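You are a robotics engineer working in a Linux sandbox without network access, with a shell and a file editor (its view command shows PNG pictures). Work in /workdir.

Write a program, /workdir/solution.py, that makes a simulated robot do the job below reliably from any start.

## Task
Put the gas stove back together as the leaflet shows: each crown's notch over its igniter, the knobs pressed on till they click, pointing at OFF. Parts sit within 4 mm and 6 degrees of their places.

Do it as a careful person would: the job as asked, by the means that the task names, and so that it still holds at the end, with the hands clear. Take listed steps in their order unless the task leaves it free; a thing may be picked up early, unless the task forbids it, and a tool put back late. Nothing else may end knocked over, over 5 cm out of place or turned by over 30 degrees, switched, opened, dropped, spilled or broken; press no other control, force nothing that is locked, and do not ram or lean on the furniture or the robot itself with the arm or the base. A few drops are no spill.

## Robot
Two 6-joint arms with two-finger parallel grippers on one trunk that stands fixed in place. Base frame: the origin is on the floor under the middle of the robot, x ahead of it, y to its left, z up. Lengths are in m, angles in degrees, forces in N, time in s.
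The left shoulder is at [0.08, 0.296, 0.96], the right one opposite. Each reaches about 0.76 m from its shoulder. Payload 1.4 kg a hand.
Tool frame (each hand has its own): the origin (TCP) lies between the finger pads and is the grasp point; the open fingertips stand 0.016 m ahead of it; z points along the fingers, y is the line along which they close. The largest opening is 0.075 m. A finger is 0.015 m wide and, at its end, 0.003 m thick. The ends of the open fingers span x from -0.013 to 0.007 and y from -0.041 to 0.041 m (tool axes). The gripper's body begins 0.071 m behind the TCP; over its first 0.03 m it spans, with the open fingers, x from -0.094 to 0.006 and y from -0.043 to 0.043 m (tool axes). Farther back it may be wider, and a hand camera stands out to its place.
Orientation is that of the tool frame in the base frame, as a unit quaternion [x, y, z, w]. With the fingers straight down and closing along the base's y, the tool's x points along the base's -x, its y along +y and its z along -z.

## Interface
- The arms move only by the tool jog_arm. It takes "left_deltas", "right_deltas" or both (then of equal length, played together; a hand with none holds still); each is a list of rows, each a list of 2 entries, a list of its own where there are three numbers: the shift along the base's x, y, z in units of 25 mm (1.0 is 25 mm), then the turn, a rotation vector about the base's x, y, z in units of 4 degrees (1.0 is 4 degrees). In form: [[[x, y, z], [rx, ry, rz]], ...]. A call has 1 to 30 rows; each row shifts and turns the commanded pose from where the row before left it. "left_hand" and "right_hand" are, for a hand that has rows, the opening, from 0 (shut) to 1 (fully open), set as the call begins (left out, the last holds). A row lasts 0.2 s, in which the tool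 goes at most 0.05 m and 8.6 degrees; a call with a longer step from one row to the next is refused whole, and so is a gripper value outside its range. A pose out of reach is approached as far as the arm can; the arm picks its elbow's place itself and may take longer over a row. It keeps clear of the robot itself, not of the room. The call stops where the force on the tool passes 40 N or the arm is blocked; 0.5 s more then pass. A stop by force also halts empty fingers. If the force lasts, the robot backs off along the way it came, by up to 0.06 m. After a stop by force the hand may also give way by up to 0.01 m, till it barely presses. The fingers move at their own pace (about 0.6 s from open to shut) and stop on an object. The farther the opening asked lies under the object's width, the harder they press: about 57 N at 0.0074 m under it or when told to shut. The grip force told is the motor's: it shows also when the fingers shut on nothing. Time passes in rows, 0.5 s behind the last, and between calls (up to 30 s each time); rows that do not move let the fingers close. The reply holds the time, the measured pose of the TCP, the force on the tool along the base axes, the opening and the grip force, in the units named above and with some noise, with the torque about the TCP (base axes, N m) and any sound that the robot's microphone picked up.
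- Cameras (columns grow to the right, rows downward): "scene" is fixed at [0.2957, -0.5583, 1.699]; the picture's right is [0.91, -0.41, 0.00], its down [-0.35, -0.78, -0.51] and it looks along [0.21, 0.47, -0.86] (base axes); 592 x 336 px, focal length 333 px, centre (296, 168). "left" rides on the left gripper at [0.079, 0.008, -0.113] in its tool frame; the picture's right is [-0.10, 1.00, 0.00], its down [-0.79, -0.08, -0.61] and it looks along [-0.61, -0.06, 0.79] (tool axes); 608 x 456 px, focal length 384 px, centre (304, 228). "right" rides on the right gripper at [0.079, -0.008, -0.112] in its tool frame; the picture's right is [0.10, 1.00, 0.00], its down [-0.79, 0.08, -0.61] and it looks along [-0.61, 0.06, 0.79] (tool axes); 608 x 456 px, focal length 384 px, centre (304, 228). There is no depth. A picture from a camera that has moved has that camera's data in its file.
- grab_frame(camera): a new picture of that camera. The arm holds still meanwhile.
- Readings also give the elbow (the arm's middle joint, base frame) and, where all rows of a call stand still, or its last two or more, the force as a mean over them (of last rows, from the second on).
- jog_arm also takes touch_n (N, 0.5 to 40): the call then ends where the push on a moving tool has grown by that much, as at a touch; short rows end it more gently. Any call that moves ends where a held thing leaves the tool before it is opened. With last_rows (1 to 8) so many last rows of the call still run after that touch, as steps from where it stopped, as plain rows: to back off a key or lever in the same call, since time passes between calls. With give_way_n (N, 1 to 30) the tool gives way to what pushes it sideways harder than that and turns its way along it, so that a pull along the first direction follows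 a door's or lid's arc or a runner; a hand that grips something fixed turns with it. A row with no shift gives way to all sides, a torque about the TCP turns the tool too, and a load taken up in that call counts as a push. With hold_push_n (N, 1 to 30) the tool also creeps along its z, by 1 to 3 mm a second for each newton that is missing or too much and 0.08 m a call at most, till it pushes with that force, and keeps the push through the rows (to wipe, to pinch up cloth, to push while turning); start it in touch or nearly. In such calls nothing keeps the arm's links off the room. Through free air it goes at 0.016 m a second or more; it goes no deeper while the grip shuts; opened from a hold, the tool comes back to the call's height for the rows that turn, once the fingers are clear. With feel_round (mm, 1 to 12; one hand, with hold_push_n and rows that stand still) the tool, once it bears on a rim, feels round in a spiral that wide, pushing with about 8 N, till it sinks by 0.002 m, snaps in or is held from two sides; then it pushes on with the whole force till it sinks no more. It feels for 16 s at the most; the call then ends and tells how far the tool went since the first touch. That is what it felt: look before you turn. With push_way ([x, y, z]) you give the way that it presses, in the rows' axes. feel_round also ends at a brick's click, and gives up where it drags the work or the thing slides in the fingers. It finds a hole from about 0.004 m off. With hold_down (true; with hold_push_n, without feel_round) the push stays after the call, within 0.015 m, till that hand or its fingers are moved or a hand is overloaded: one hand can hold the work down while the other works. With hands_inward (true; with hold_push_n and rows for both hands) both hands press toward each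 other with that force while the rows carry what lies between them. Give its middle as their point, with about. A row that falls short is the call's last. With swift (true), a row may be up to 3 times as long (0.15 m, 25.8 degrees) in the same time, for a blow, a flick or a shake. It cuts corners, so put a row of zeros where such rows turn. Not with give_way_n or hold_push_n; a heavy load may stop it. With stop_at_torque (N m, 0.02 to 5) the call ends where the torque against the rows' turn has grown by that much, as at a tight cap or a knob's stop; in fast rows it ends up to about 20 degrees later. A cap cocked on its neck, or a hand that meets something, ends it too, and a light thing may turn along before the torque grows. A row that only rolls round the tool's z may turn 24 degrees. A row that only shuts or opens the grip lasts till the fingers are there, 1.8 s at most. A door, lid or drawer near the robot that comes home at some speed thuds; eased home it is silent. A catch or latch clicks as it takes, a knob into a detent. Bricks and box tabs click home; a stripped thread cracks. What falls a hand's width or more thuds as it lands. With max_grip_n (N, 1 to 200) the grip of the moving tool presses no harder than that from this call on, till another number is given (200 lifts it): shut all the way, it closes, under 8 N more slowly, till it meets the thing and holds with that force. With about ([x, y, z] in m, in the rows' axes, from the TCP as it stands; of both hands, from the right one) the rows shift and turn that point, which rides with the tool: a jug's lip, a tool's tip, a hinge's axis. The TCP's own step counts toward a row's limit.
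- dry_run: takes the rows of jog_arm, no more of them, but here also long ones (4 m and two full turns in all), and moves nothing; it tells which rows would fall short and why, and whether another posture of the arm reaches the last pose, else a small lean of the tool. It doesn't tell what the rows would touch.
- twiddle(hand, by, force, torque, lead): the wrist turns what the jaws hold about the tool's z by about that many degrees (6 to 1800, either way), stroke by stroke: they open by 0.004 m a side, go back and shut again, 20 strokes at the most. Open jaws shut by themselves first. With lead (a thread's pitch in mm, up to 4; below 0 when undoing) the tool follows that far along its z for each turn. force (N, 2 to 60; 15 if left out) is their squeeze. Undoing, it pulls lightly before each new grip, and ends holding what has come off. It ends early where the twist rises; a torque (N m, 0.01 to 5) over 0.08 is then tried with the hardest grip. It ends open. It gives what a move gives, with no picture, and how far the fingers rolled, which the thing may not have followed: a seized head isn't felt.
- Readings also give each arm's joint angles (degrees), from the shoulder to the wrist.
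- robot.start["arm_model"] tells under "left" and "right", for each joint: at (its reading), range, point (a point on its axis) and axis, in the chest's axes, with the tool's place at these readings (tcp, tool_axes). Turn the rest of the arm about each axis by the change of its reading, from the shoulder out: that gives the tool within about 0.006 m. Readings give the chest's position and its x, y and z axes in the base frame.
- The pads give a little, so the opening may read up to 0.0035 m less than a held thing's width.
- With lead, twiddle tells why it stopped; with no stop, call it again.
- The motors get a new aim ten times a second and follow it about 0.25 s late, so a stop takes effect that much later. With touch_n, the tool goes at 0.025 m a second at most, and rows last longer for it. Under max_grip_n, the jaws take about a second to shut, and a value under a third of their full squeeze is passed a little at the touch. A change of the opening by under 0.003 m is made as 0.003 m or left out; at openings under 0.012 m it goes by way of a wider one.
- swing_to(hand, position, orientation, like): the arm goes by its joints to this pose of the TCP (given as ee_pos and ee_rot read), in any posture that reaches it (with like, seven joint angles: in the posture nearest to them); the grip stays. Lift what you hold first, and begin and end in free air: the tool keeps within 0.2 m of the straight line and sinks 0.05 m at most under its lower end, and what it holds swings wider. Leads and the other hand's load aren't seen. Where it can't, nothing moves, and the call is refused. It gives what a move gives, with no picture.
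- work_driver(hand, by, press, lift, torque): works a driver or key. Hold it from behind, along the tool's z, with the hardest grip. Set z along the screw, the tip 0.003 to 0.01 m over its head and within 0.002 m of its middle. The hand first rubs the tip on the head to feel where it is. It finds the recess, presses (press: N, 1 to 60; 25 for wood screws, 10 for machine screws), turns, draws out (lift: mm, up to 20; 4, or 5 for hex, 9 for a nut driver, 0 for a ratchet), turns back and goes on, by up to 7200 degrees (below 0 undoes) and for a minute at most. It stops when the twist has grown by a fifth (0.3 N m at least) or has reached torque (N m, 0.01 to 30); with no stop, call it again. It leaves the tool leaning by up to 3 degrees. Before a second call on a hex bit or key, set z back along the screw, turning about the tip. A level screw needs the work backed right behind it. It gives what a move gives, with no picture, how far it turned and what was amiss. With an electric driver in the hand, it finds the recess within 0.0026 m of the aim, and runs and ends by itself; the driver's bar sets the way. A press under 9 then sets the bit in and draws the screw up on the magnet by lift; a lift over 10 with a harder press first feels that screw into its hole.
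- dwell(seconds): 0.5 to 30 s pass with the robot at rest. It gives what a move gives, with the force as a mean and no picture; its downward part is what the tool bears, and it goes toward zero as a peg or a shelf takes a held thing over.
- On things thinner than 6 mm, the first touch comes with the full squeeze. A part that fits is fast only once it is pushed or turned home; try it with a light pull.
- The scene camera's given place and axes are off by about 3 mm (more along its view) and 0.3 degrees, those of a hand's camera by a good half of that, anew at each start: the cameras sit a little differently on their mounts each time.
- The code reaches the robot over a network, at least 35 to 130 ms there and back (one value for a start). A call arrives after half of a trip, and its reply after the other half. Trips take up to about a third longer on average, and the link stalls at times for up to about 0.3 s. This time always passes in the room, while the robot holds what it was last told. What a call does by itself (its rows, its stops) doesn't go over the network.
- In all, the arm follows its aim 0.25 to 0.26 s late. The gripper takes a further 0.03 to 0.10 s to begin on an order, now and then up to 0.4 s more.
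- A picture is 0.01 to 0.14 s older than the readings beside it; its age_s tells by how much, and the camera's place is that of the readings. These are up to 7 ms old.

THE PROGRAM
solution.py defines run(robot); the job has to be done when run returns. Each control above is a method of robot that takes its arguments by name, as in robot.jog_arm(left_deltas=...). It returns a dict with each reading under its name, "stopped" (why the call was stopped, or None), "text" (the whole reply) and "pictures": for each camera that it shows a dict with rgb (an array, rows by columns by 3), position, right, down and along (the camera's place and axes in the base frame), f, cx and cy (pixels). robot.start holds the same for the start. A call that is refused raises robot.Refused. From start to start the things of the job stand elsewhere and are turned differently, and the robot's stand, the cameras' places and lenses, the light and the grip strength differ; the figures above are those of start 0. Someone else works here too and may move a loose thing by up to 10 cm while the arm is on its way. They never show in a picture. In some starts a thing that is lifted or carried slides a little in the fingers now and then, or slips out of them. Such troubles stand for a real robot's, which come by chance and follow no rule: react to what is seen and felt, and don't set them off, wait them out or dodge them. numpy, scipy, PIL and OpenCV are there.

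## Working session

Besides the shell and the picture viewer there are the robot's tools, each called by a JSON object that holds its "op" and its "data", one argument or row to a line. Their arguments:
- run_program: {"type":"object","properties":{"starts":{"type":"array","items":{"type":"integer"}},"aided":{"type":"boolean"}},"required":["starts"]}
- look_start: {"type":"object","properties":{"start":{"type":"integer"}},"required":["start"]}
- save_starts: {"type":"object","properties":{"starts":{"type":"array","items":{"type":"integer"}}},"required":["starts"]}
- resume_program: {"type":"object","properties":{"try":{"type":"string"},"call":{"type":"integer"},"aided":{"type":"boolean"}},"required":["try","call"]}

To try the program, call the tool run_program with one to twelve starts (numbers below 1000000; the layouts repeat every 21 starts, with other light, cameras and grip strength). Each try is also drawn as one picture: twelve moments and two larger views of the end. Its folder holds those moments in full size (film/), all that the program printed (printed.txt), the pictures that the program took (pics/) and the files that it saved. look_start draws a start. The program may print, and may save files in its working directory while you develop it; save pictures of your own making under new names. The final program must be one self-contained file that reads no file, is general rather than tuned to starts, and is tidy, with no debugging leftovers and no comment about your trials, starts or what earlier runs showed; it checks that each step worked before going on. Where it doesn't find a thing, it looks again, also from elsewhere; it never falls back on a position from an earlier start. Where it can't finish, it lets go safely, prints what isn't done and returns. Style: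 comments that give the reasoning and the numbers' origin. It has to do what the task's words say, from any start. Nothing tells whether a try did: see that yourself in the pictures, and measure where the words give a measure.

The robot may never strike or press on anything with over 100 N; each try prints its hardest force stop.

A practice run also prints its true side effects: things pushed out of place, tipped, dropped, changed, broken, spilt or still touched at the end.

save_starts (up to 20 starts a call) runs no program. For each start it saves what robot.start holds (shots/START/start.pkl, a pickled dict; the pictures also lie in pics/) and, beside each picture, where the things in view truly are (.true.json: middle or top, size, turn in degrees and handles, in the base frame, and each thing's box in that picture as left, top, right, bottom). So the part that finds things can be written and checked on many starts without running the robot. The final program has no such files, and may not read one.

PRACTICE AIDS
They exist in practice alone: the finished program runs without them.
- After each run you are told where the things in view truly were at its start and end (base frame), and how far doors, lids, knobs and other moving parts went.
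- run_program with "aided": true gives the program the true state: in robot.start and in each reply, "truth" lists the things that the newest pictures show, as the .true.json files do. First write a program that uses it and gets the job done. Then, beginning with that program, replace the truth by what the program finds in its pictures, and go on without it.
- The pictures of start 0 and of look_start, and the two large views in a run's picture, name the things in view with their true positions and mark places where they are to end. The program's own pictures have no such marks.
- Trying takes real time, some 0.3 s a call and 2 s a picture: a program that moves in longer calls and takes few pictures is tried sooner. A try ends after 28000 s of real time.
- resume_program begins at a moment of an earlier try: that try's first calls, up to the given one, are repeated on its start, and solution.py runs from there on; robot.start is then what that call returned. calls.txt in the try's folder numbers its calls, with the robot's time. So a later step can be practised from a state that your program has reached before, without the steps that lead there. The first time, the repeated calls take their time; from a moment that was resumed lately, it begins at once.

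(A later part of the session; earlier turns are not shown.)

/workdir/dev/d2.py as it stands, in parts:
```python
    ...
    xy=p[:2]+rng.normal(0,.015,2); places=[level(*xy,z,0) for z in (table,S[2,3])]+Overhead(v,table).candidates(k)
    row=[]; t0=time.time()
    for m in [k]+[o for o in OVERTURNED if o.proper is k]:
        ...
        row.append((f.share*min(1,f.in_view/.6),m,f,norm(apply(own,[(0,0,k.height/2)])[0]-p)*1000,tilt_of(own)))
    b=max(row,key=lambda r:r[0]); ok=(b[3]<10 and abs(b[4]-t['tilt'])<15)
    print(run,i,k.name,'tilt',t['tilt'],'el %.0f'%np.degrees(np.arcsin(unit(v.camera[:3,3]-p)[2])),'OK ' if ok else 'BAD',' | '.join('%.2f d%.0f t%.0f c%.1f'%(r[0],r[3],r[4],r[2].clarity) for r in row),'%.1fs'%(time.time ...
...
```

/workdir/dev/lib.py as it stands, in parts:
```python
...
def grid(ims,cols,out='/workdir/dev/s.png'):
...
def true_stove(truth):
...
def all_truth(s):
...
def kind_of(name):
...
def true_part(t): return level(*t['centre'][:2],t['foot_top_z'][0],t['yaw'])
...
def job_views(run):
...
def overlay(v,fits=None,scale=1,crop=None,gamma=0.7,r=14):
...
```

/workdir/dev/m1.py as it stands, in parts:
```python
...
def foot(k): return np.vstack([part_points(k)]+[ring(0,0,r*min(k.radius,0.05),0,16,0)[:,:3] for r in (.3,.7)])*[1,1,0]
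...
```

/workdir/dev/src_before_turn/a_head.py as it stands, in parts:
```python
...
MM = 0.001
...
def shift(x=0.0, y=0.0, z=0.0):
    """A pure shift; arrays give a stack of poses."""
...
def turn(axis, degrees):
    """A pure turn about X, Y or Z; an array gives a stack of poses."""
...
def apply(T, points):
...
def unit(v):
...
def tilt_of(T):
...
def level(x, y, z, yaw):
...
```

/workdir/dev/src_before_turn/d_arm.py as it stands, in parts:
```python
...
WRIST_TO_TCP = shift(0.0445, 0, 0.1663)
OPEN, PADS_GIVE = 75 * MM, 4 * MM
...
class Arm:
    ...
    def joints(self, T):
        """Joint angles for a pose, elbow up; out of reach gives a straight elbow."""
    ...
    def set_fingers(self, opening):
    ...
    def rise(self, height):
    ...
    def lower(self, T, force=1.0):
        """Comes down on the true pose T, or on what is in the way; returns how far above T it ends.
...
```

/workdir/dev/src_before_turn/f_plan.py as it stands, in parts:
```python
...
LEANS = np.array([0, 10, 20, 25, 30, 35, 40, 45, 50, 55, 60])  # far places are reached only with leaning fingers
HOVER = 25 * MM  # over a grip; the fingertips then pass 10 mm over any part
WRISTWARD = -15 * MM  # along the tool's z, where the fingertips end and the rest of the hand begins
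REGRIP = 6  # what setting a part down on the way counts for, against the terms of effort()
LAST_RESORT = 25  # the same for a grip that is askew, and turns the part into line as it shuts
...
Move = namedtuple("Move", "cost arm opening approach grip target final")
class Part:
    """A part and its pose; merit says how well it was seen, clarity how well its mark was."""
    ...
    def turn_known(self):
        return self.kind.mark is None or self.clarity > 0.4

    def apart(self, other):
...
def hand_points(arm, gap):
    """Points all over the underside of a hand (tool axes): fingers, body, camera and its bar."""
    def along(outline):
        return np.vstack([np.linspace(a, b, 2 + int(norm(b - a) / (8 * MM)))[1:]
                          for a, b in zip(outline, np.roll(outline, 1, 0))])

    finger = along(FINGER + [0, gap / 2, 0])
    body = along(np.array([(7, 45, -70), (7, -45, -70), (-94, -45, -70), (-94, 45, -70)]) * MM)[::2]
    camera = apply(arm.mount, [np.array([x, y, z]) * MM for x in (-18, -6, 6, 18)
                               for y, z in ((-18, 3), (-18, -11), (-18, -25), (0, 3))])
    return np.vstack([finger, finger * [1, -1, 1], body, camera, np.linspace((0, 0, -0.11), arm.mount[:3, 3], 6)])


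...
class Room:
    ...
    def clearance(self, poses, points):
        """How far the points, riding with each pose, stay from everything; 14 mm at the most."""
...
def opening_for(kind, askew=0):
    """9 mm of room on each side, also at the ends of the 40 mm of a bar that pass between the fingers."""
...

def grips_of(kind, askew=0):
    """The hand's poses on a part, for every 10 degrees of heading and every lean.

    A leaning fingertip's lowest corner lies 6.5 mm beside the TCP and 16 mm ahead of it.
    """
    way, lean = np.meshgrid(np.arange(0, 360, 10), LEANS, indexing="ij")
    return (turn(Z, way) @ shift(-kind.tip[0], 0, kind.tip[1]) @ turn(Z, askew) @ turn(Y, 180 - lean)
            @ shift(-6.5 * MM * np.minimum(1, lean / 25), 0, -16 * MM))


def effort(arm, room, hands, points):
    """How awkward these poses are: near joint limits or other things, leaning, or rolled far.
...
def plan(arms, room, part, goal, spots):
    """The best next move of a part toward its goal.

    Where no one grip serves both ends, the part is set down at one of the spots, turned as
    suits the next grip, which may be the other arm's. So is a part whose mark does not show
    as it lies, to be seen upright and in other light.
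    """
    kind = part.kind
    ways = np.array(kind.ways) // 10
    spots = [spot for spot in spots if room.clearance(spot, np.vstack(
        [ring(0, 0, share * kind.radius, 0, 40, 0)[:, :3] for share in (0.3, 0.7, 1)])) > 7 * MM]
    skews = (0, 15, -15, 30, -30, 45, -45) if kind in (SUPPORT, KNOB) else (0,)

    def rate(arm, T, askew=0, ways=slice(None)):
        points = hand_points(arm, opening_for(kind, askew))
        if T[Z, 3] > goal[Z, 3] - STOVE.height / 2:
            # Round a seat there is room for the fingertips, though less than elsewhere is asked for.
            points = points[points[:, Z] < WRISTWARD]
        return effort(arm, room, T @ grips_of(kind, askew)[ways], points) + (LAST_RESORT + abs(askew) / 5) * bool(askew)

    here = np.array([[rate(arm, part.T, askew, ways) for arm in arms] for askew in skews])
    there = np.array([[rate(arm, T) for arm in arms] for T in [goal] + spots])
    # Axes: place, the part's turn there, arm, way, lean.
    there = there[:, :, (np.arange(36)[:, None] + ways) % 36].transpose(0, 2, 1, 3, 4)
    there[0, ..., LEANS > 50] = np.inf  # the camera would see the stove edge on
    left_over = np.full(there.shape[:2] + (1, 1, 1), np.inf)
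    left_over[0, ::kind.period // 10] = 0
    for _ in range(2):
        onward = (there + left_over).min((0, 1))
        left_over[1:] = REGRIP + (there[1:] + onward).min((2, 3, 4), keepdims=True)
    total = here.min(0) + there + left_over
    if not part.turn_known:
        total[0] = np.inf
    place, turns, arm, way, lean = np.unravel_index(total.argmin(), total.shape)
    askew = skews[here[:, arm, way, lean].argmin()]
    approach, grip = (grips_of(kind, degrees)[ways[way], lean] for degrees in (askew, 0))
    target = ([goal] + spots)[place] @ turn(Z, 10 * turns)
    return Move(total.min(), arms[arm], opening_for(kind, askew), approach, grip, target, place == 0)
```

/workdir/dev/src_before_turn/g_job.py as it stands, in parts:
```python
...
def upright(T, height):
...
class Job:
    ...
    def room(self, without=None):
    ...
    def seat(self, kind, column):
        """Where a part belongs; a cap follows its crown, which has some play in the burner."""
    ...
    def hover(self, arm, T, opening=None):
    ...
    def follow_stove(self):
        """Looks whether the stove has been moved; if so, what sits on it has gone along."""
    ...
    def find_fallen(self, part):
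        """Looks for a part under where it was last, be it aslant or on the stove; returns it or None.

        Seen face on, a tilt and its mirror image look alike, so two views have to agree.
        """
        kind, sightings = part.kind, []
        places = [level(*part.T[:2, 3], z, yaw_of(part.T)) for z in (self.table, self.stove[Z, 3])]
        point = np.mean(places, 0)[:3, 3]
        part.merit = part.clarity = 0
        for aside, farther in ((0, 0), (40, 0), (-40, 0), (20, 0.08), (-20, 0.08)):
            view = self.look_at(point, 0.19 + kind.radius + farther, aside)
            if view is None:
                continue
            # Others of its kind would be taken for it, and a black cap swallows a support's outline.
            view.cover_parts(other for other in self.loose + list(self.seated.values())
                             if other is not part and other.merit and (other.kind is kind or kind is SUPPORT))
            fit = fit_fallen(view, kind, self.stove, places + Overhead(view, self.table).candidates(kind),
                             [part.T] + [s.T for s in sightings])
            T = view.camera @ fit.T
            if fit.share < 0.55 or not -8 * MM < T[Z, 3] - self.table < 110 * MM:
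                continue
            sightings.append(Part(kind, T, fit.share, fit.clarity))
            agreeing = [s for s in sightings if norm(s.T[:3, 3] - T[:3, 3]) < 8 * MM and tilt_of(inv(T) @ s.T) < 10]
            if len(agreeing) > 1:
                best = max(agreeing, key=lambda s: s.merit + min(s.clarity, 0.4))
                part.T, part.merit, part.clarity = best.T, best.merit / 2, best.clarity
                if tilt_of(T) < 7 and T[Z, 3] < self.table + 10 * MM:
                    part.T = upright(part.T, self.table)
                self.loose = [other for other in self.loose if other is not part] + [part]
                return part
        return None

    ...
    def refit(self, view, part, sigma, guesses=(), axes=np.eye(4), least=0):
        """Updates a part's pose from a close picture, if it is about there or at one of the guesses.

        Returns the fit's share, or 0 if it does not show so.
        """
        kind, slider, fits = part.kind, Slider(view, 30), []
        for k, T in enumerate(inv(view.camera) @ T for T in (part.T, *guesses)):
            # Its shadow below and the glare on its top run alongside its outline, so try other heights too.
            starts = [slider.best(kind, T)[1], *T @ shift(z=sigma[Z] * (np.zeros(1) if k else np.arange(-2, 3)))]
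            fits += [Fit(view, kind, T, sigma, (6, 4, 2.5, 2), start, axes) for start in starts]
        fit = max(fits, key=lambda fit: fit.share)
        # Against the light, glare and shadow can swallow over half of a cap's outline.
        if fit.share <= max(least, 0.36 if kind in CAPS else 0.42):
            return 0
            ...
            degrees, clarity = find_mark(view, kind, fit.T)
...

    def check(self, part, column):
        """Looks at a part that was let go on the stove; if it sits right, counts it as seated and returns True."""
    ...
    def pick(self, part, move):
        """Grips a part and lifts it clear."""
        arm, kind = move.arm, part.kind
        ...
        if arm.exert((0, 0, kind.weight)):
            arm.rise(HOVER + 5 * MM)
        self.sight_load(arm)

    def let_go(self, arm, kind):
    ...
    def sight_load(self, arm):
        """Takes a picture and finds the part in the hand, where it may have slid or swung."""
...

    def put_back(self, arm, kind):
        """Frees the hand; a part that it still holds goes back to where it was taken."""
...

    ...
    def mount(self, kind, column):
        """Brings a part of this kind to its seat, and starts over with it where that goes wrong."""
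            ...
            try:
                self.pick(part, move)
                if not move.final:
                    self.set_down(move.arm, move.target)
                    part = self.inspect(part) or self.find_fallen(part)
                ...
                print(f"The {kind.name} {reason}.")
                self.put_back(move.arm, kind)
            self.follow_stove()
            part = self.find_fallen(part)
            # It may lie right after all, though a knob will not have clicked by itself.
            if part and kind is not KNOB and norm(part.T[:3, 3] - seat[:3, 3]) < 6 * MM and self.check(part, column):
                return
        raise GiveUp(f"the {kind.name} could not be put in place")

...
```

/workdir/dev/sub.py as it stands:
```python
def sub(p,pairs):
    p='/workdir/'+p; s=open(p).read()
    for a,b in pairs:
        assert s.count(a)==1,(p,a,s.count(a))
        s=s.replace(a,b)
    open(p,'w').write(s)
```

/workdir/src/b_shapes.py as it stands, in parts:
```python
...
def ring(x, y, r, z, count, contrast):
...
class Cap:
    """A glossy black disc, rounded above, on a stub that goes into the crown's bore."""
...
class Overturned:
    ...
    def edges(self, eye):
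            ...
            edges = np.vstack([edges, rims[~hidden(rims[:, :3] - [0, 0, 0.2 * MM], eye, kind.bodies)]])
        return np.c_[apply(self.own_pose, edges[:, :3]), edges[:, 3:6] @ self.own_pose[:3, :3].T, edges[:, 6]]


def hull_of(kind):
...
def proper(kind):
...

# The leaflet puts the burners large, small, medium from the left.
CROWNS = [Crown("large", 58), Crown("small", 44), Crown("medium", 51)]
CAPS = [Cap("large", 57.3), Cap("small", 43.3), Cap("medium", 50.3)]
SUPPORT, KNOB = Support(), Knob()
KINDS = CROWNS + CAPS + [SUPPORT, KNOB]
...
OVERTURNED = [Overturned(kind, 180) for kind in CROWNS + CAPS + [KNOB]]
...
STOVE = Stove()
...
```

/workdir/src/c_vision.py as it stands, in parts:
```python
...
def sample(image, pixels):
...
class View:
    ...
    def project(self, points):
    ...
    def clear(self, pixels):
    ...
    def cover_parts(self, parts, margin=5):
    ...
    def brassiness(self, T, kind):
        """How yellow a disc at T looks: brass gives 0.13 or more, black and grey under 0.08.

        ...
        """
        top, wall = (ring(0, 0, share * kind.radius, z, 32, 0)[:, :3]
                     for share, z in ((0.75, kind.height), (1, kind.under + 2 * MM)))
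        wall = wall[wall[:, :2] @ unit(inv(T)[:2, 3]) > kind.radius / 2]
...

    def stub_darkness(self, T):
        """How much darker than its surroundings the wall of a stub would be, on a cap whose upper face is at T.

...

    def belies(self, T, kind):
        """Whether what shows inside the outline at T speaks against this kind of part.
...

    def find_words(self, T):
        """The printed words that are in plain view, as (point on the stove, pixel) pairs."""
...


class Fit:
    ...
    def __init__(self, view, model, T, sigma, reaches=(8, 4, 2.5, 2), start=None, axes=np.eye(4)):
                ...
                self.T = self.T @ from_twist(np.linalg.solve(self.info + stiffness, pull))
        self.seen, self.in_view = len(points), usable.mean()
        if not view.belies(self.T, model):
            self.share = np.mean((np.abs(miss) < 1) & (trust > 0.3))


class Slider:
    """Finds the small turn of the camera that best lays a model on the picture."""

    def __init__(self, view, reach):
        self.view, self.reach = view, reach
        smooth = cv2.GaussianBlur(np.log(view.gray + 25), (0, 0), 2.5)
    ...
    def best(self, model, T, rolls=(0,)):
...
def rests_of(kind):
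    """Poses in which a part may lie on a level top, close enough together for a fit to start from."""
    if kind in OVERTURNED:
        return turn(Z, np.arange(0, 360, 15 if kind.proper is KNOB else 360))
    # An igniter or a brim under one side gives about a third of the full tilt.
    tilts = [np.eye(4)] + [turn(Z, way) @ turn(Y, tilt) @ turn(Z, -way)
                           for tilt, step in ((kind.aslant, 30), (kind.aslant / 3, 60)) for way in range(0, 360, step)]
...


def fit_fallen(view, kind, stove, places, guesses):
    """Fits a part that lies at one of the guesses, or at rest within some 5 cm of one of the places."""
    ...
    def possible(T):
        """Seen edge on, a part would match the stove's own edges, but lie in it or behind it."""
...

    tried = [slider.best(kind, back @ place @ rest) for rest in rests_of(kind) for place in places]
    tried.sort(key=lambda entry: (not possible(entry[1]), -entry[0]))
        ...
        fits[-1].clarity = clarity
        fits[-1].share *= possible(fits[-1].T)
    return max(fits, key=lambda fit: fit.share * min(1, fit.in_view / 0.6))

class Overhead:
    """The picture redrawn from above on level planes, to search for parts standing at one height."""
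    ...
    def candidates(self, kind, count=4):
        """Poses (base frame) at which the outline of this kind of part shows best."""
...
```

```bash
cd /workdir; cat > /tmp/e2.py <<'EOF'
exec(open('/workdir/dev/sub.py').read())
s=open('/workdir/src/c_vision.py').read()
a=s.index('    def stub_darkness'); b=s.index('    def find_words')
s=s[:a]+'''    def shows_stub(self, T):
        """Whether the cap at T lies upside down, which its outline does not tell.

        From the hand's own slant, a stub's wall is 0.35 or more darker than the stub's end and the
        face round it (in log brightness); on a smooth top the same places differ by 0.1 at the most.
        """
        arc = ring(0, 0, 1, 0, 48, 0)[:, :3]
        arc = arc[arc[:, :2] @ unit(inv(T)[:2, 3]) > 0.64]

        def light(circles, dz):
            points = np.vstack([arc * r + [0, 0, z + dz] for r, z in circles]) * MM + [0, 0, Cap.height]
            return np.log(sample(self.gray, self.project(apply(T, points))[None]) + 10).mean()

        wall, end, face = [(8.5, 1), (8.5, 2.5), (8.5, 4)], [(2, 5.8), (5, 5.8)], [(12, 0), (15, 0)]
        return any(min(light(end, dz), light(face, dz)) - light(wall, dz) > 0.2 for dz in (-1.5, 0, 1.5))

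'''+s[b:]
open('/workdir/src/c_vision.py','w').write(s)
sub('src/c_vision.py',[
('''        self.seen, self.in_view = len(points), usable.mean()
        if not view.belies(self.T, model):
            self.share = np.mean((np.abs(miss) < 1) & (trust > 0.3))
''','''        self.share = np.mean((np.abs(miss) < 1) & (trust > 0.3))
        self.seen, self.in_view = len(points), usable.mean()
        # A crown has the outline of its cap, and a burner's cup much that of a crown.
        if proper(model) in CROWNS and view.brassiness(self.T, model) < 0.05:
            self.share = 0.0
        if proper(model) in CAPS and view.brassiness(self.T, model) > 0.11:
            self.share = 0.0
'''),
('''        top, wall = (ring(0, 0, share * kind.radius, z, 32, 0)[:, :3]
''','''        if kind in OVERTURNED:
            T, kind = T @ kind.own_pose, kind.proper
        top, wall = (ring(0, 0, share * kind.radius, z, 32, 0)[:, :3]
'''),
('''        fits[-1].share *= possible(fits[-1].T)
''','''        fits[-1].share *= possible(fits[-1].T) and (kind not in OVERTURNED or resting(eye @ fits[-1].T))
'''),
('''    tried = [slider.best(kind, back @ place @ rest) for''','''    def resting(T):
        """With no mark to go by, an overturned part matches many things; but only in mid-air."""
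        on_stove = (np.abs(T[:2, 3]) < (STOVE.half_width, STOVE.half_depth)).all()
        return tilt_of(T) < 12 and (abs(T[Z, 3]) < 12 * MM if on_stove else abs(T[Z, 3] + STOVE.height) < 7 * MM)

    tried = [slider.best(kind, back @ place @ rest) for'''),
])
sub('dev/d2.py',[
("    row=[]; t0=time.time()","""    v.cover_parts(Part(k,W@true_part(u)) for u in tt if u is not t and u['tilt']<10)
    if k in CAPS: continue
    row=[]; t0=time.time()"""),
("b=max(row,key=lambda r:r[0])","b=max(row,key=lambda r:r[0]+.1*(r[1] is k)*min(r[2].clarity+.5,1.2))"),
])
EOF
python3 /tmp/e2.py; export OMP_NUM_THREADS=1; (timeout 550 python3 dev/d2.py 025_start2 > /tmp/a.txt 2>&1 &  (timeout 250 python3 dev/d2.py 025_start9;  timeout 250 python3 dev/d2.py 024_start10) > /tmp/b.txt 2>&1; wait); cat /tmp/a.txt /tmp/b.txt | cut -c5-
```

```text
start2 70 large crown tilt 0 el 72 OK  0.81 d3 t1 c0.2 | 0.00 d10 t179 c0.2 1.0s
start2 72 large crown tilt 0 el 73 OK  0.78 d3 t1 c0.5 | 0.00 d108 t178 c0.1 1.0s
start2 174 medium crown tilt 34 el 49 OK  0.86 d3 t35 c1.1 | 0.00 d156 t173 c0.3 1.0s
start2 176 medium crown tilt 34 el 48 OK  0.77 d4 t34 c0.3 | 0.00 d125 t177 c0.1 1.1s
start2 201 medium crown tilt 34 el 47 OK  0.65 d3 t34 c0.9 | 0.00 d6 t150 c1.9 1.0s
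start2 203 medium crown tilt 34 el 53 OK  0.77 d2 t35 c2.5 | 0.00 d12 t146 c2.5 0.8s
start2 315 small crown tilt 0 el 71 OK  0.82 d5 t2 c0.4 | 0.00 d164 t179 c0.1 0.9s
start2 317 small crown tilt 0 el 71 OK  0.69 d3 t11 c0.2 | 0.00 d107 t179 c0.1 1.0s
start2 909 knob tilt 126 el 80 OK  0.42 d5 t27 c0.0 | 0.33 d7 t169 c0.0 | 0.61 d6 t96 c0.0 | 0.77 d5 t125 c0.0 5.3s
start2 911 knob tilt 126 el 81 OK  0.38 d7 t16 c0.2 | 0.36 d8 t173 c0.0 | 0.66 d3 t85 c0.0 | 0.73 d5 t125 c0.0 5.2s
start2 913 knob tilt 126 el 73 OK  0.46 d8 t34 c0.1 | 0.46 d8 t179 c0.0 | 0.46 d7 t87 c0.0 | 0.81 d5 t125 c0.0 4.7s
start2 915 knob tilt 126 el 79 OK  0.47 d3 t17 c0.3 | 0.44 d3 t172 c0.0 | 0.76 d3 t88 c0.0 | 0.80 d6 t125 c0.0 6.1s
start2 917 knob tilt 126 el 75 OK  0.49 d3 t11 c0.0 | 0.52 d9 t176 c0.0 | 0.33 d7 t98 c0.0 | 0.77 d8 t125 c0.0 5.3s
start2 1046 knob tilt 126 el 79 BAD 0.46 d7 t24 c0.2 | 0.41 d6 t169 c0.0 | 0.66 d8 t96 c0.0 | 0.75 d175 t124 c0.0 5.6s
start2 1048 knob tilt 126 el 82 OK  0.41 d5 t15 c0.3 | 0.00 d15 t152 c0.0 | 0.62 d3 t86 c0.0 | 0.72 d5 t125 c0.0 221.0s
start2 1050 knob tilt 126 el 73 OK  0.47 d4 t11 c0.0 | 0.48 d9 t169 c0.0 | 0.50 d14 t86 c0.0 | 0.77 d6 t125 c0.0 3.9s
start2 1052 knob tilt 126 el 79 OK  0.52 d8 t23 c0.3 | 0.45 d9 t179 c0.0 | 0.45 d7 t97 c0.0 | 0.77 d6 t125 c0.0 5.2s
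start2 1054 knob tilt 126 el 75 OK  0.50 d3 t16 c0.1 | 0.48 d7 t178 c0.0 | 0.39 d10 t92 c0.0 | 0.75 d7 t129 c0.0 5.1s
start2 1086 knob tilt 126 el 79 OK  0.45 d2 t3 c0.2 | 0.36 d6 t170 c0.0 | 0.34 d11 t97 c0.0 | 0.76 d5 t125 c0.0 5.1s
start2 1088 knob tilt 126 el 82 OK  0.45 d7 t21 c0.0 | 0.23 d8 t179 c0.0 | 0.60 d7 t91 c0.0 | 0.77 d5 t125 c0.0 4.7s
start2 1090 knob tilt 126 el 73 OK  0.48 d11 t9 c0.3 | 0.48 d9 t177 c0.0 | 0.48 d5 t94 c0.0 | 0.81 d6 t125 c0.0 4.0s
start2 1092 knob tilt 126 el 79 BAD 0.48 d2 t18 c0.2 | 0.48 d4 t175 c0.0 | 0.80 d335 t90 c0.0 | 0.80 d7 t124 c0.0 4.9s
start2 1094 knob tilt 126 el 75 OK  0.47 d3 t24 c0.2 | 0.53 d7 t173 c0.0 | 0.35 d14 t92 c0.0 | 0.81 d6 t125 c0.0 5.0s
start2 1127 knob tilt 126 el 80 OK  0.47 d10 t10 c0.2 | 0.00 d22 t173 c0.0 | 0.77 d4 t96 c0.0 | 0.79 d4 t127 c0.0 5.1s
start2 1129 knob tilt 126 el 82 OK  0.43 d3 t12 c0.0 | 0.00 d11 t154 c0.0 | 0.75 d9 t91 c0.0 | 0.77 d4 t125 c0.0 5.1s
start2 1131 knob tilt 126 el 73 OK  0.46 d5 t28 c0.2 | 0.49 d10 t169 c0.0 | 0.36 d16 t92 c0.0 | 0.76 d6 t125 c0.0 4.7s
start2 1133 knob tilt 126 el 79 OK  0.46 d6 t31 c0.0 | 0.45 d4 t175 c0.0 | 0.60 d313 t90 c0.0 | 0.81 d6 t124 c0.0 5.1s
start2 1135 knob tilt 126 el 75 OK  0.49 d4 t31 c0.0 | 0.55 d4 t171 c0.0 | 0.42 d4 t99 c0.0 | 0.81 d7 t125 c0.0 5.1s
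start2 1167 knob tilt 126 el 73 OK  0.43 d10 t14 c0.2 | 0.44 d6 t175 c0.0 | 0.61 d8 t90 c0.0 | 0.77 d6 t125 c0.0 4.5s
start2 1169 knob tilt 126 el 73 OK  0.41 d13 t26 c0.1 | 0.36 d5 t169 c0.0 | 0.75 d3 t89 c0.0 | 0.86 d7 t125 c0.0 5.1s
start2 1171 knob tilt 126 el 73 OK  0.51 d1 t11 c0.3 | 0.35 d8 t176 c0.0 | 0.42 d8 t98 c0.0 | 0.78 d8 t128 c0.0 5.3s
start2 1173 knob tilt 126 el 72 BAD 0.52 d5 t20 c0.2 | 0.55 d9 t169 c0.0 | 0.54 d2 t99 c0.0 | 0.44 d9 t128 c0.0 5.4s
start2 1175 knob tilt 126 el 72 OK  0.47 d3 t21 c0.2 | 0.55 d8 t178 c0.0 | 0.62 d4 t96 c0.0 | 0.78 d9 t125 c0.0 5.1s
start9 72 large crown tilt 0 el 36 OK  0.93 d2 t0 c1.0 | 0.77 d10 t180 c1.2 0.9s
start9 74 large crown tilt 0 el 34 OK  0.96 d2 t0 c1.6 | 0.40 d2 t179 c0.7 1.0s
start9 148 medium crown tilt 0 el 51 OK  0.95 d4 t0 c1.5 | 0.29 d4 t175 c0.4 0.9s
start9 150 medium crown tilt 0 el 51 OK  0.90 d4 t0 c1.2 | 0.00 d161 t176 c0.0 1.0s
start9 217 small crown tilt 0 el 61 OK  0.88 d4 t1 c1.4 | 0.00 d12 t179 c1.5 1.0s
start9 219 small crown tilt 0 el 60 OK  0.84 d4 t0 c0.6 | 0.00 d11 t180 c0.7 0.9s
start9 244 small crown tilt 180 el 31 BAD 0.46 d35 t36 c0.1 | 0.00 d59 t164 c0.7 1.0s
start9 246 small crown tilt 180 el 25 BAD 0.44 d99 t29 c0.1 | 0.44 d10 t175 c0.7 1.0s
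start9 248 small crown tilt 180 el 17 BAD 0.33 d25 t28 c0.1 | 0.00 d53 t166 c0.3 0.9s
start9 250 small crown tilt 180 el 34 BAD 0.38 d65 t41 c0.0 | 0.00 d230 t170 c0.4 1.0s
start9 252 small crown tilt 180 el 31 BAD 0.53 d51 t42 c0.0 | 0.00 d124 t146 c0.1 1.1s
start9 265 small crown tilt 180 el 25 OK  0.36 d92 t29 c0.3 | 0.80 d2 t180 c1.3 1.1s
start9 267 small crown tilt 180 el 17 BAD 0.42 d16 t43 c0.4 | 0.00 d59 t175 c0.0 1.0s
start9 269 small crown tilt 180 el 34 BAD 0.00 d60 t38 c0.0 | 0.00 d232 t171 c0.4 1.0s
start9 271 small crown tilt 180 el 31 BAD 0.55 d18 t42 c0.1 | 0.00 d57 t171 c0.2 0.9s
start9 306 small crown tilt 180 el 26 BAD 0.40 d30 t39 c0.2 | 0.43 d3 t175 c0.8 0.9s
start9 308 small crown tilt 180 el 18 BAD 0.00 d63 t9 c0.4 | 0.00 d53 t163 c0.8 1.0s
start9 347 small crown tilt 180 el 25 OK  0.41 d97 t29 c0.1 | 0.78 d1 t180 c0.7 1.0s
start9 349 small crown tilt 180 el 17 BAD 0.41 d27 t24 c0.1 | 0.00 d54 t163 c0.7 1.0s
start9 353 small crown tilt 180 el 31 BAD 0.53 d100 t38 c0.1 | 0.00 d115 t170 c0.0 1.0s
start9 388 small crown tilt 180 el 25 BAD 0.47 d79 t37 c0.0 | 0.40 d65 t172 c0.2 1.0s
start9 390 small crown tilt 180 el 18 BAD 0.37 d31 t50 c0.1 | 0.00 d76 t176 c1.0 1.1s
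start9 392 small crown tilt 180 el 34 BAD 0.45 d56 t37 c0.3 | 0.00 d233 t176 c0.3 1.1s
start9 909 knob tilt 0 el 59 OK  0.82 d5 t1 c2.4 | 0.00 d15 t167 c0.0 | 0.86 d163 t90 c0.0 | 0.65 d159 t119 c0.0 6.0s
start9 911 knob tilt 0 el 60 OK  0.81 d4 t1 c2.7 | 0.53 d10 t179 c0.0 | 0.93 d187 t91 c0.0 | 0.58 d4 t118 c0.0 5.4sbash: 11275 Killed                     ( timeout 250 python3 dev/d2.py 025_start9; timeout 250 python3 dev/d2.py 024_start10 ) > /tmp/b.txt 2>&1
```

```bash
cd /workdir; pgrep -af "dev/d2" ; free -m; cmp solution.py dev/final_2.py && echo "solution.py = final_2"; diff -r src dev/src_before_turn | grep -c '^[<>]'; sed -n '/^def rests_of/,/^class Overhead/p' src/c_vision.py
```

```text
               total        used        free      shared  buff/cache   available
Mem:            3984         350        3656          13         203        3634
Swap:              0           0           0
solution.py = final_2
96
def rests_of(kind):
    """Poses in which a part may lie on a level top, close enough together for a fit to start from."""
    if kind in OVERTURNED:
        return turn(Z, np.arange(0, 360, 15 if kind.proper is KNOB else 360))
    # An igniter or a brim under one side gives about a third of the full tilt.
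    tilts = [np.eye(4)] + [turn(Z, way) @ turn(Y, tilt) @ turn(Z, -way)
                           for tilt, step in ((kind.aslant, 30), (kind.aslant / 3, 60)) for way in range(0, 360, step)]
    yaws = np.arange(0, kind.period, kind.period / 8) if kind in (SUPPORT, KNOB) else [0]
    return [shift(z=-apply(tilt, hull_of(kind))[:, Z].min()) @ tilt @ turn(Z, yaw) for tilt in tilts for yaw in yaws]


def fit_fallen(view, kind, stove, places, guesses):
    """Fits a part that lies at one of the guesses, or at rest within some 5 cm of one of the places."""
    slider, back, sigma = Slider(view, 80), inv(view.camera), spread(8, 10)
    eye = inv(back @ stove)

    def possible(T):
        """Seen edge on, a part would match the stove's own edges, but lie in it or behind it."""
        return not hidden(apply(eye @ T, [(0, 0, kind.height)]), eye[:3, 3], STOVE.body, -6 * MM)[0]

    def resting(T):
        """With no mark to go by, an overturned part matches many things; but only in mid-air."""
        on_stove = (np.abs(T[:2, 3]) < (STOVE.half_width, STOVE.half_depth)).all()
        return tilt_of(T) < 12 and (abs(T[Z, 3]) < 12 * MM if on_stove else abs(T[Z, 3] + STOVE.height) < 7 * MM)

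    tried = [slider.best(kind, back @ place @ rest) for rest in rests_of(kind) for place in places]
    tried.sort(key=lambda entry: (not possible(entry[1]), -entry[0]))
    fits = []
    for T in [T for _, T in tried[:16]] + [back @ guess for guess in guesses]:
        fit, clarity = Fit(view, kind, T, sigma, (12, 8, 5, 3)), 0
        if kind.mark is not None:
            degrees, clarity = find_mark(view, kind, fit.T)
            fit.T = fit.T @ turn(Z, degrees)
        fits.append(Fit(view, kind, fit.T, sigma, (5, 3, 2.5, 2)))
        fits[-1].clarity = clarity
        fits[-1].share *= possible(fits[-1].T) and (kind not in OVERTURNED or resting(eye @ fits[-1].T))
    return max(fits, key=lambda fit: fit.share * min(1, fit.in_view / 0.6))


class Overhead:
```

```bash
cd /workdir; cat > dev/d3.py <<'EOF'
exec(open('/workdir/dev/lib.py').read())
ims=[]
for a in sys.argv[1:]:
    run,ii=a.split(':'); L,arms,V,S,N=job_views(run); table=S[2,3]-STOVE.height
    s=int(run.split('start')[1]); W=S@inv(true_stove(all_truth(s)))
    for i in map(int,ii.split(',')):
        v=V[i]; tt=[t for t in v.truth if kind_of(t['name']) is KNOB]
        v.cover_parts(Part(KNOB,W@true_part(u)) for u in tt if u['tilt']<10)
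        places=Overhead(v,table).candidates(KNOB); fits=[]
        for m in OVERTURNED[-2:]:
            f=fit_fallen(v,m,S,places,[]); fits.append((m,f.T,f.T,f.share))
        print(i,[round(f[3],2) for f in fits]); ims.append(overlay(v,fits))
    del L,V
grid(ims,2)
EOF
OMP_NUM_THREADS=1 timeout 300 python3 dev/d3.py 025_start9:909,911 025_start2:1046,1092
```

```text
909 [np.float64(0.86), np.float64(0.65)]
911 [np.float64(0.93), np.float64(0.0)]
1046 [np.float64(0.66), np.float64(0.75)]
1092 [np.float64(0.8), np.float64(0.8)]
```

View /workdir/dev/s.png

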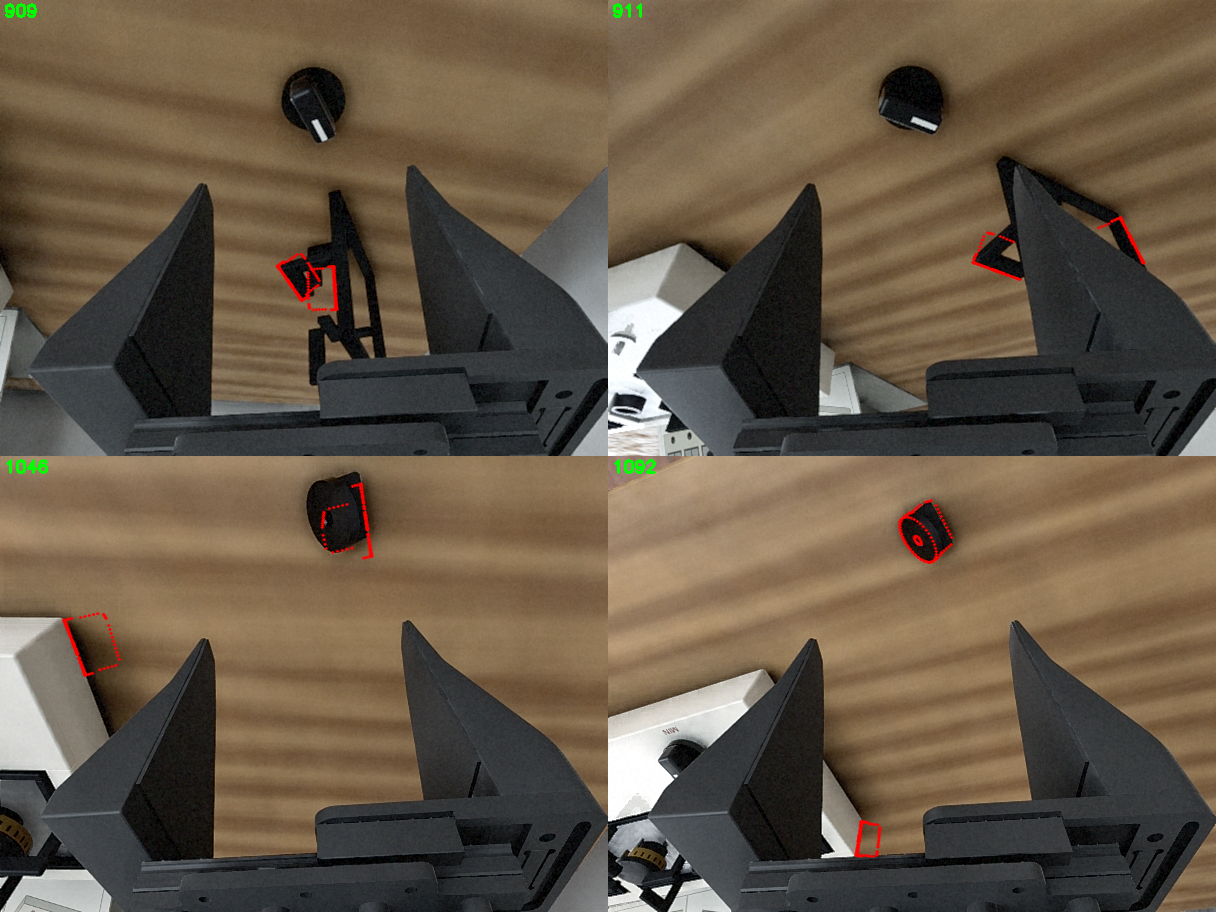

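```bash
cd /workdir; cat > /tmp/e3.py <<'EOF'
exec(open('/workdir/dev/sub.py').read())
sub('src/b_shapes.py',[
('''        return np.c_[apply(self.own_pose, edges[:, :3]), edges''','''        # Samples that crowd on a rim seen edge on would let any straight line pass for the part.
        seen = np.cross(edges[:, :3], unit(eye))
        edges = edges[~np.tril(norm(seen[:, None] - seen, axis=2) < 1.6 * MM, -1).any(1)]
        return np.c_[apply(self.own_pose, edges[:, :3]), edges'''),
])
sub('src/c_vision.py',[
('''        fits[-1].clarity = clarity
''','''        fits[-1].kind, fits[-1].clarity = kind, clarity
'''),
])
sub('src/f_plan.py',[
('''        return self.kind.mark is None or self.clarity > 0.4
''','''        return self.kind not in CROWNS + [KNOB] or self.clarity > 0.4
'''),
('''fingers, body, camera and its bar."""''','''fingers, body, wrist, camera and its bar."""'''),
('''    camera = apply(arm.mount,''','''    wrist = apply(inv(WRIST_TO_TCP), ring(0, 0, 40 * MM, 0, 8, 0)[:, :3])
    camera = apply(arm.mount,'''),
('''    return np.vstack([finger, finger * [1, -1, 1], body, camera, np.linspace((0, 0, -0.11), arm.mount[:3, 3], 6)])
''','''    bar = np.linspace((0, 0, -0.11), arm.mount[:3, 3], 6)
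    return np.vstack([finger, finger * [1, -1, 1], body, wrist, camera, bar])
'''),
('''def grips_of(kind, askew=0):
    """The hand's poses on a part, for every 10 degrees of heading and every lean.
''','''def grips_of(kind, askew=0, tipped=np.eye(4)):
    """The hand's poses on a part, for every 10 degrees of heading and every lean.
'''),
('''    return (turn(Z, way) @ shift(-kind.tip[0]''','''    return (turn(Z, way) @ tipped @ shift(-kind.tip[0]'''),
('''    as it lies, to be seen upright and in other light.
''','''    as it lies, to be seen upright and in other light. The goal of an overturned part is to be
    tipped back over any of the spots.
'''),
('''    def rate(arm, T, askew=0, ways=slice(None)):
        points = hand_points(arm, opening_for(kind, askew))
        if T[Z, 3] > goal[Z, 3] - STOVE.height / 2:
            # Round a seat there is room for the fingertips, though less than elsewhere is asked for.
            points = points[points[:, Z] < WRISTWARD]
        return effort(arm, room, T @ grips_of(kind, askew)[ways], points) + (LAST_RESORT + abs(askew) / 5) * bool(askew)

    here = np.array([[rate(arm, part.T, askew, ways) for arm in arms] for askew in skews])
    there = np.array([[rate(arm, T) for arm in arms] for T in [goal] + spots])
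    # Axes: place, the part's turn there, arm, way, lean.
    there = there[:, :, (np.arange(36)[:, None] + ways) % 36].transpose(0, 2, 1, 3, 4)
    there[0, ..., LEANS > 50] = np.inf  # the camera would see the stove edge on
    left_over = np.full(there.shape[:2] + (1, 1, 1), np.inf)
    left_over[0, ::kind.period // 10] = 0
    for _ in range(2):
        onward = (there + left_over).min((0, 1))
        left_over[1:] = REGRIP + (there[1:] + onward).min((2, 3, 4), keepdims=True)
    total = here.min(0) + there + left_over
    if not part.turn_known:
        total[0] = np.inf
    place, turns, arm, way, lean = np.unravel_index(total.argmin(), total.shape)
    askew = skews[here[:, arm, way, lean].argmin()]
    approach, grip = (grips_of(kind, degrees)[ways[way], lean] for degrees in (askew, 0))
    target = ([goal] + spots)[place] @ turn(Z, 10 * turns)
    return Move(total.min(), arms[arm], opening_for(kind, askew), approach, grip, target, place == 0)
''','''    goals, tipped, step = (spots, kind.tipped, 1) if kind in OVERTURNED else ([goal], np.eye(4), kind.period // 10)
    ends = len(goals)

    def rate(T, grips, askew=0):
        points = [hand_points(arm, opening_for(kind, askew)) for arm in arms]
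        if T[Z, 3] > room.table + STOVE.height / 2:
            # Round a seat there is room for the fingertips, though less than elsewhere is asked for.
            points = [own[own[:, Z] < WRISTWARD] for own in points]
        extra = LAST_RESORT + abs(askew) / 5 if askew else 0
        return [effort(arm, room, T @ grips, own) + extra for arm, own in zip(arms, points)]

    here = np.array([rate(part.T, grips_of(kind, askew)[ways], askew) for askew in skews])
    there = np.array([rate(T, grips_of(kind, 0, tipped)) for T in goals] + [rate(T, grips_of(kind)) for T in spots])
    # Axes: place, the part's turn there, arm, way, lean.
    there = there[:, :, (np.arange(36)[:, None] + ways) % 36].transpose(0, 2, 1, 3, 4)
    there[:ends, ..., LEANS > 50] = np.inf  # the camera would see the stove edge on
    if kind in OVERTURNED and kind.on_side:
        there[:ends, :, :, 1:] = np.inf
    left_over = np.full(there.shape[:2] + (1, 1, 1), np.inf)
    left_over[:ends, ::step] = 0
    for _ in range(2):
        onward = (there + left_over).min((0, 1))
        left_over[ends:] = REGRIP + (there[ends:] + onward).min((2, 3, 4), keepdims=True)
    total = here.min(0) + there + left_over
    if not part.turn_known:
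        total[:ends] = np.inf
    place, turns, arm, way, lean = np.unravel_index(total.argmin(), total.shape)
    askew = skews[here[:, arm, way, lean].argmin()]
    approach, grip = (grips_of(kind, degrees)[ways[way], lean] for degrees in (askew, 0))
    target = (goals + spots)[place] @ turn(Z, 10 * turns)
    if place < ends:
        target = target @ turn(Z, 10 * ways[way]) @ tipped @ turn(Z, -10 * ways[way])
    return Move(total.min(), arms[arm], opening_for(kind, askew), approach, grip, target, place < ends)
'''),
('''if kind in (SUPPORT, KNOB) else (0,)

    goals''','''if kind in (SUPPORT, KNOB) else (0,)
    goals'''),
])
sub('src/g_job.py',[
('''        """Looks for a part under where it was last, be it aslant or on the stove; returns it or None.

        Seen face on, a tilt and its mirror image look alike, so two views have to agree.
        """
        kind, sightings = part.kind, []
''','''        """Looks for a part under where it was last, be it aslant, overturned or on the stove; returns it or None.

        Seen face on, a tilt and its mirror image look alike, so two views have to agree.
        """
        kind, sightings = proper(part.kind), []
'''),
('''        part.merit = part.clarity = 0
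''','''        part.kind, part.merit, part.clarity = kind, 0, 0
'''),
('''            view.cover_parts(other for other in self.loose + list(self.seated.values())
                             if other is not part and other.merit and (other.kind is kind or kind is SUPPORT))
            fit = fit_fallen(view, kind, self.stove, places + Overhead(view, self.table).candidates(kind),
                             [part.T] + [s.T for s in sightings])
            T = view.camera @ fit.T
            if fit.share < 0.55 or not -8 * MM < T[Z, 3] - self.table < 110 * MM:
                continue
            sightings.append(Part(kind, T, fit.share, fit.clarity))
            agreeing = [s for s in sightings if norm(s.T[:3, 3] - T[:3, 3]) < 8 * MM and tilt_of(inv(T) @ s.T) < 10]
            if len(agreeing) > 1:
                best = max(agreeing, key=lambda s: s.merit + min(s.clarity, 0.4))
                part.T, part.merit, part.clarity = best.T, best.merit / 2, best.clarity
''','''            view.cover_parts(other for other in self.loose + list(self.seated.values())
                             if other is not part and other.merit and (other.kind is kind or kind in (SUPPORT, KNOB)))
            fit = fit_any_way_up(view, kind, self.stove, places + Overhead(view, self.table).candidates(kind),
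                                 [part] + sightings)
            T = view.camera @ fit.T
            if fit.share < 0.55 or not -8 * MM < T[Z, 3] - self.table < 110 * MM:
                continue
            sightings.append(Part(fit.kind, T, fit.share, fit.clarity))
            point = max(sightings, key=lambda s: s.merit).T[:3, 3]
            agreeing = [s for s in sightings if s.kind is fit.kind
                        and norm(s.T[:3, 3] - T[:3, 3]) < 8 * MM and tilt_of(inv(T) @ s.T) < 10]
            if len(agreeing) > 1:
                best = max(agreeing, key=lambda s: s.merit + min(s.clarity, 0.4))
                part.kind, part.T, part.merit, part.clarity = best.kind, best.T, best.merit / 2, best.clarity
'''),
('''        if fit.share <= max(least, 0.36 if kind in CAPS else 0.42):''','''        if fit.share <= max(least, 0.36 if proper(kind) in CAPS else 0.42):'''),
('''        """Grips a part and lifts it clear."""''','''        """Grips a part and lifts it clear; returns a picture of it in the hand."""'''),
('''            arm.rise(HOVER + 5 * MM)
        self.sight_load(arm)
''','''            arm.rise(HOVER + 5 * MM)
        return self.sight_load(arm)
'''),
('''    def put_back(self, arm, kind):''','''    def tip_back(self, arm, target):
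        """Holds an overturned part on edge just over the table, and lets it topple onto its foot."""
        self.hover(arm, shift(z=HOVER) @ target @ inv(arm.held))
        arm.lower(target @ inv(arm.held))
        arm.load = None
        arm.set_fingers(OPEN)
        arm.rise(HOVER + 12 * MM)

    def put_back(self, arm, kind):'''),
('''                self.pick(part, move)
                if not move.final:
''','''                view = self.pick(part, move)
                if part.kind in CAPS and view.shows_stub(inv(view.camera) @ part.T):
                    print(f"The {kind.name} is upside down.")
                    self.put_back(move.arm, kind)
                    part.kind, part.T = overturned(kind)[0], part.T @ shift(z=kind.under)
                    continue
                if part.kind in OVERTURNED:
                    (self.tip_back if move.final else self.set_down)(move.arm, move.target)
                    part = self.find_fallen(part)
                    continue
                if not move.final:
'''),
('''                self.put_back(move.arm, kind)
            self.follow_stove()''','''                self.put_back(move.arm, part.kind)
            self.follow_stove()'''),
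('''            if part and kind is not KNOB and norm(part.T[:3, 3] - seat[:3, 3]) < 6 * MM and self.check(part, column):
''','''            near = part and part.kind is kind and norm(part.T[:3, 3] - seat[:3, 3]) < 6 * MM
            if near and kind is not KNOB and self.check(part, column):
'''),
])
sub('src/b_shapes.py',[
('''# The leaflet puts the burners large''','''def overturned(kind):
    return [shape for shape in OVERTURNED if shape.proper is kind]


# The leaflet puts the burners large'''),
])
sub('src/c_vision.py',[
('''class Overhead:
''','''def fit_any_way_up(view, kind, stove, places, earlier):
    """Like fit_fallen, with earlier sightings for guesses, and overturned if that fits clearly better."""
    best = fit_fallen(view, kind, stove, places, [part.T for part in earlier if part.kind is kind])
    if best.share > 0.6:  # it has been found, and only its way up is in question
        places = [level(*(view.camera @ best.T)[:2, 3], place[Z, 3], 0) for place in places[:2]]
    least = max(0.62, best.share + 0.04)
    for shape in [] if kind in CAPS else overturned(kind):  # a cap's way up shows only from close by
        fit = fit_fallen(view, shape, stove, places, [part.T for part in earlier if part.kind is shape])
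        if fit.share * min(1, fit.in_view / 0.6) > least:
            best, least = fit, fit.share
    return best


class Overhead:
'''),
])
EOF
python3 /tmp/e3.py && cat > dev/d4.py <<'EOF'
exec(open('/workdir/dev/lib.py').read())
# can each overturned part be planned, wherever and however it lies?
L,arms,V,S,N=job_views(sys.argv[1]); del V
job=Job.__new__(Job); job.arms=[arms['right'],arms['left']]; job.stove=S; job.seated={}; job.spots=[]
s=int(sys.argv[1].split('start')[1]); W=S@inv(true_stove(all_truth(s))); TR=[Part(kind_of(t['name']),upright(W@true_part(t),job.table)) for t in all_truth(s) if kind_of(t['name'])]
rng=np.random.default_rng(1)
for m in [OVERTURNED[0],OVERTURNED[1],OVERTURNED[3],OVERTURNED[4]]+OVERTURNED[6:]:
    k=m.proper; job.loose=[p for p in TR if KINDS.index(p.kind)>KINDS.index(k)]; out=[]
    for n in range(10):
        while True:
            on=n>7; T=level(*(apply(S,(rng.uniform(-.18,.18),-.045,0))[:2] if on else (rng.uniform(.35,.62),rng.uniform(-.45,.4))),S[2,3] if on else job.table,rng.uniform(0,360))
            if on or job.room().clearance(T,ring(0,0,m.radius,0,20,0)[:,:3])>.005: break
        mv=job.plan(Part(m,T),None); q=mv.arm.joints(mv.target@mv.grip).round()
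        out.append('%s%.0f'%('T' if mv.final else 's',mv.cost))
        if mv.final and np.isfinite(mv.cost): last=(round(np.degrees(np.arccos(-mv.grip[2,2]))),q,round(tilt_of(mv.target@m.own_pose)),round((apply(mv.target@m.own_pose,hull_of(k))[:,2].min()-job.table)*1000))
    print(m.name,round(tilt_of(m.own_pose)),'tip',np.round(m.tip[1]*1000,1),out,'lean,q,tilt,drop',last,flush=True)
EOF
export OMP_NUM_THREADS=1; timeout 280 python3 dev/d4.py 023_start24
```

```text
large crown 180 tip 2.2 ['T8', 'T7', 'T8', 'T8', 'T8', 'T7', 'T8', 'T8', 'T7', 'T7'] lean,q,tilt,drop (45, array([-43.,  56.,  97.,  49., -63.,  65.]), 70, 39)
small crown 180 tip 2.2 ['T8', 'T8', 'T7', 'T8', 'T8', 'T8', 'T8', 'T8', 'T7', 'T7'] lean,q,tilt,drop (45, array([-43.,  56.,  97.,  49., -63.,  65.]), 70, 46)
large cap 180 tip 2.2 ['T7', 'T7', 'T7', 'T8', 'T8', 'T7', 'T8', 'T8', 'T7', 'T7'] lean,q,tilt,drop (45, array([ 38.,  48., 122.,  46.,  58., -49.]), 70, 40)
small cap 180 tip 2.2 ['T8', 'T7', 'T7', 'T8', 'T8', 'T8', 'T8', 'T7', 'T7', 'T7'] lean,q,tilt,drop (45, array([ 38.,  48., 122.,  46.,  58., -49.]), 70, 47)
knob 180 tip 14.0 ['T7', 'T7', 'T7', 'T7', 'T7', 'T7', 'T7', 'T8', 'T7', 'T7'] lean,q,tilt,drop (45, array([-36.,  57.,  96.,  55., -61.,  59.]), 70, 50)
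knob 95 tip 12.9 ['s17', 's17', 's18', 's17', 'T6', 'T7', 'T7', 'T6', 's18', 'T7'] lean,q,tilt,drop (45, array([ 23.,  42., 112.,  48.,  28., -49.]), 15, 18)
knob 126 tip 11.2 ['T7', 's17', 's18', 's17', 's18', 's17', 'T8', 's18', 's18', 's18'] lean,q,tilt,drop (35, array([-18.,  50., 104.,  41., -43.,  68.]), 46, 10)
```

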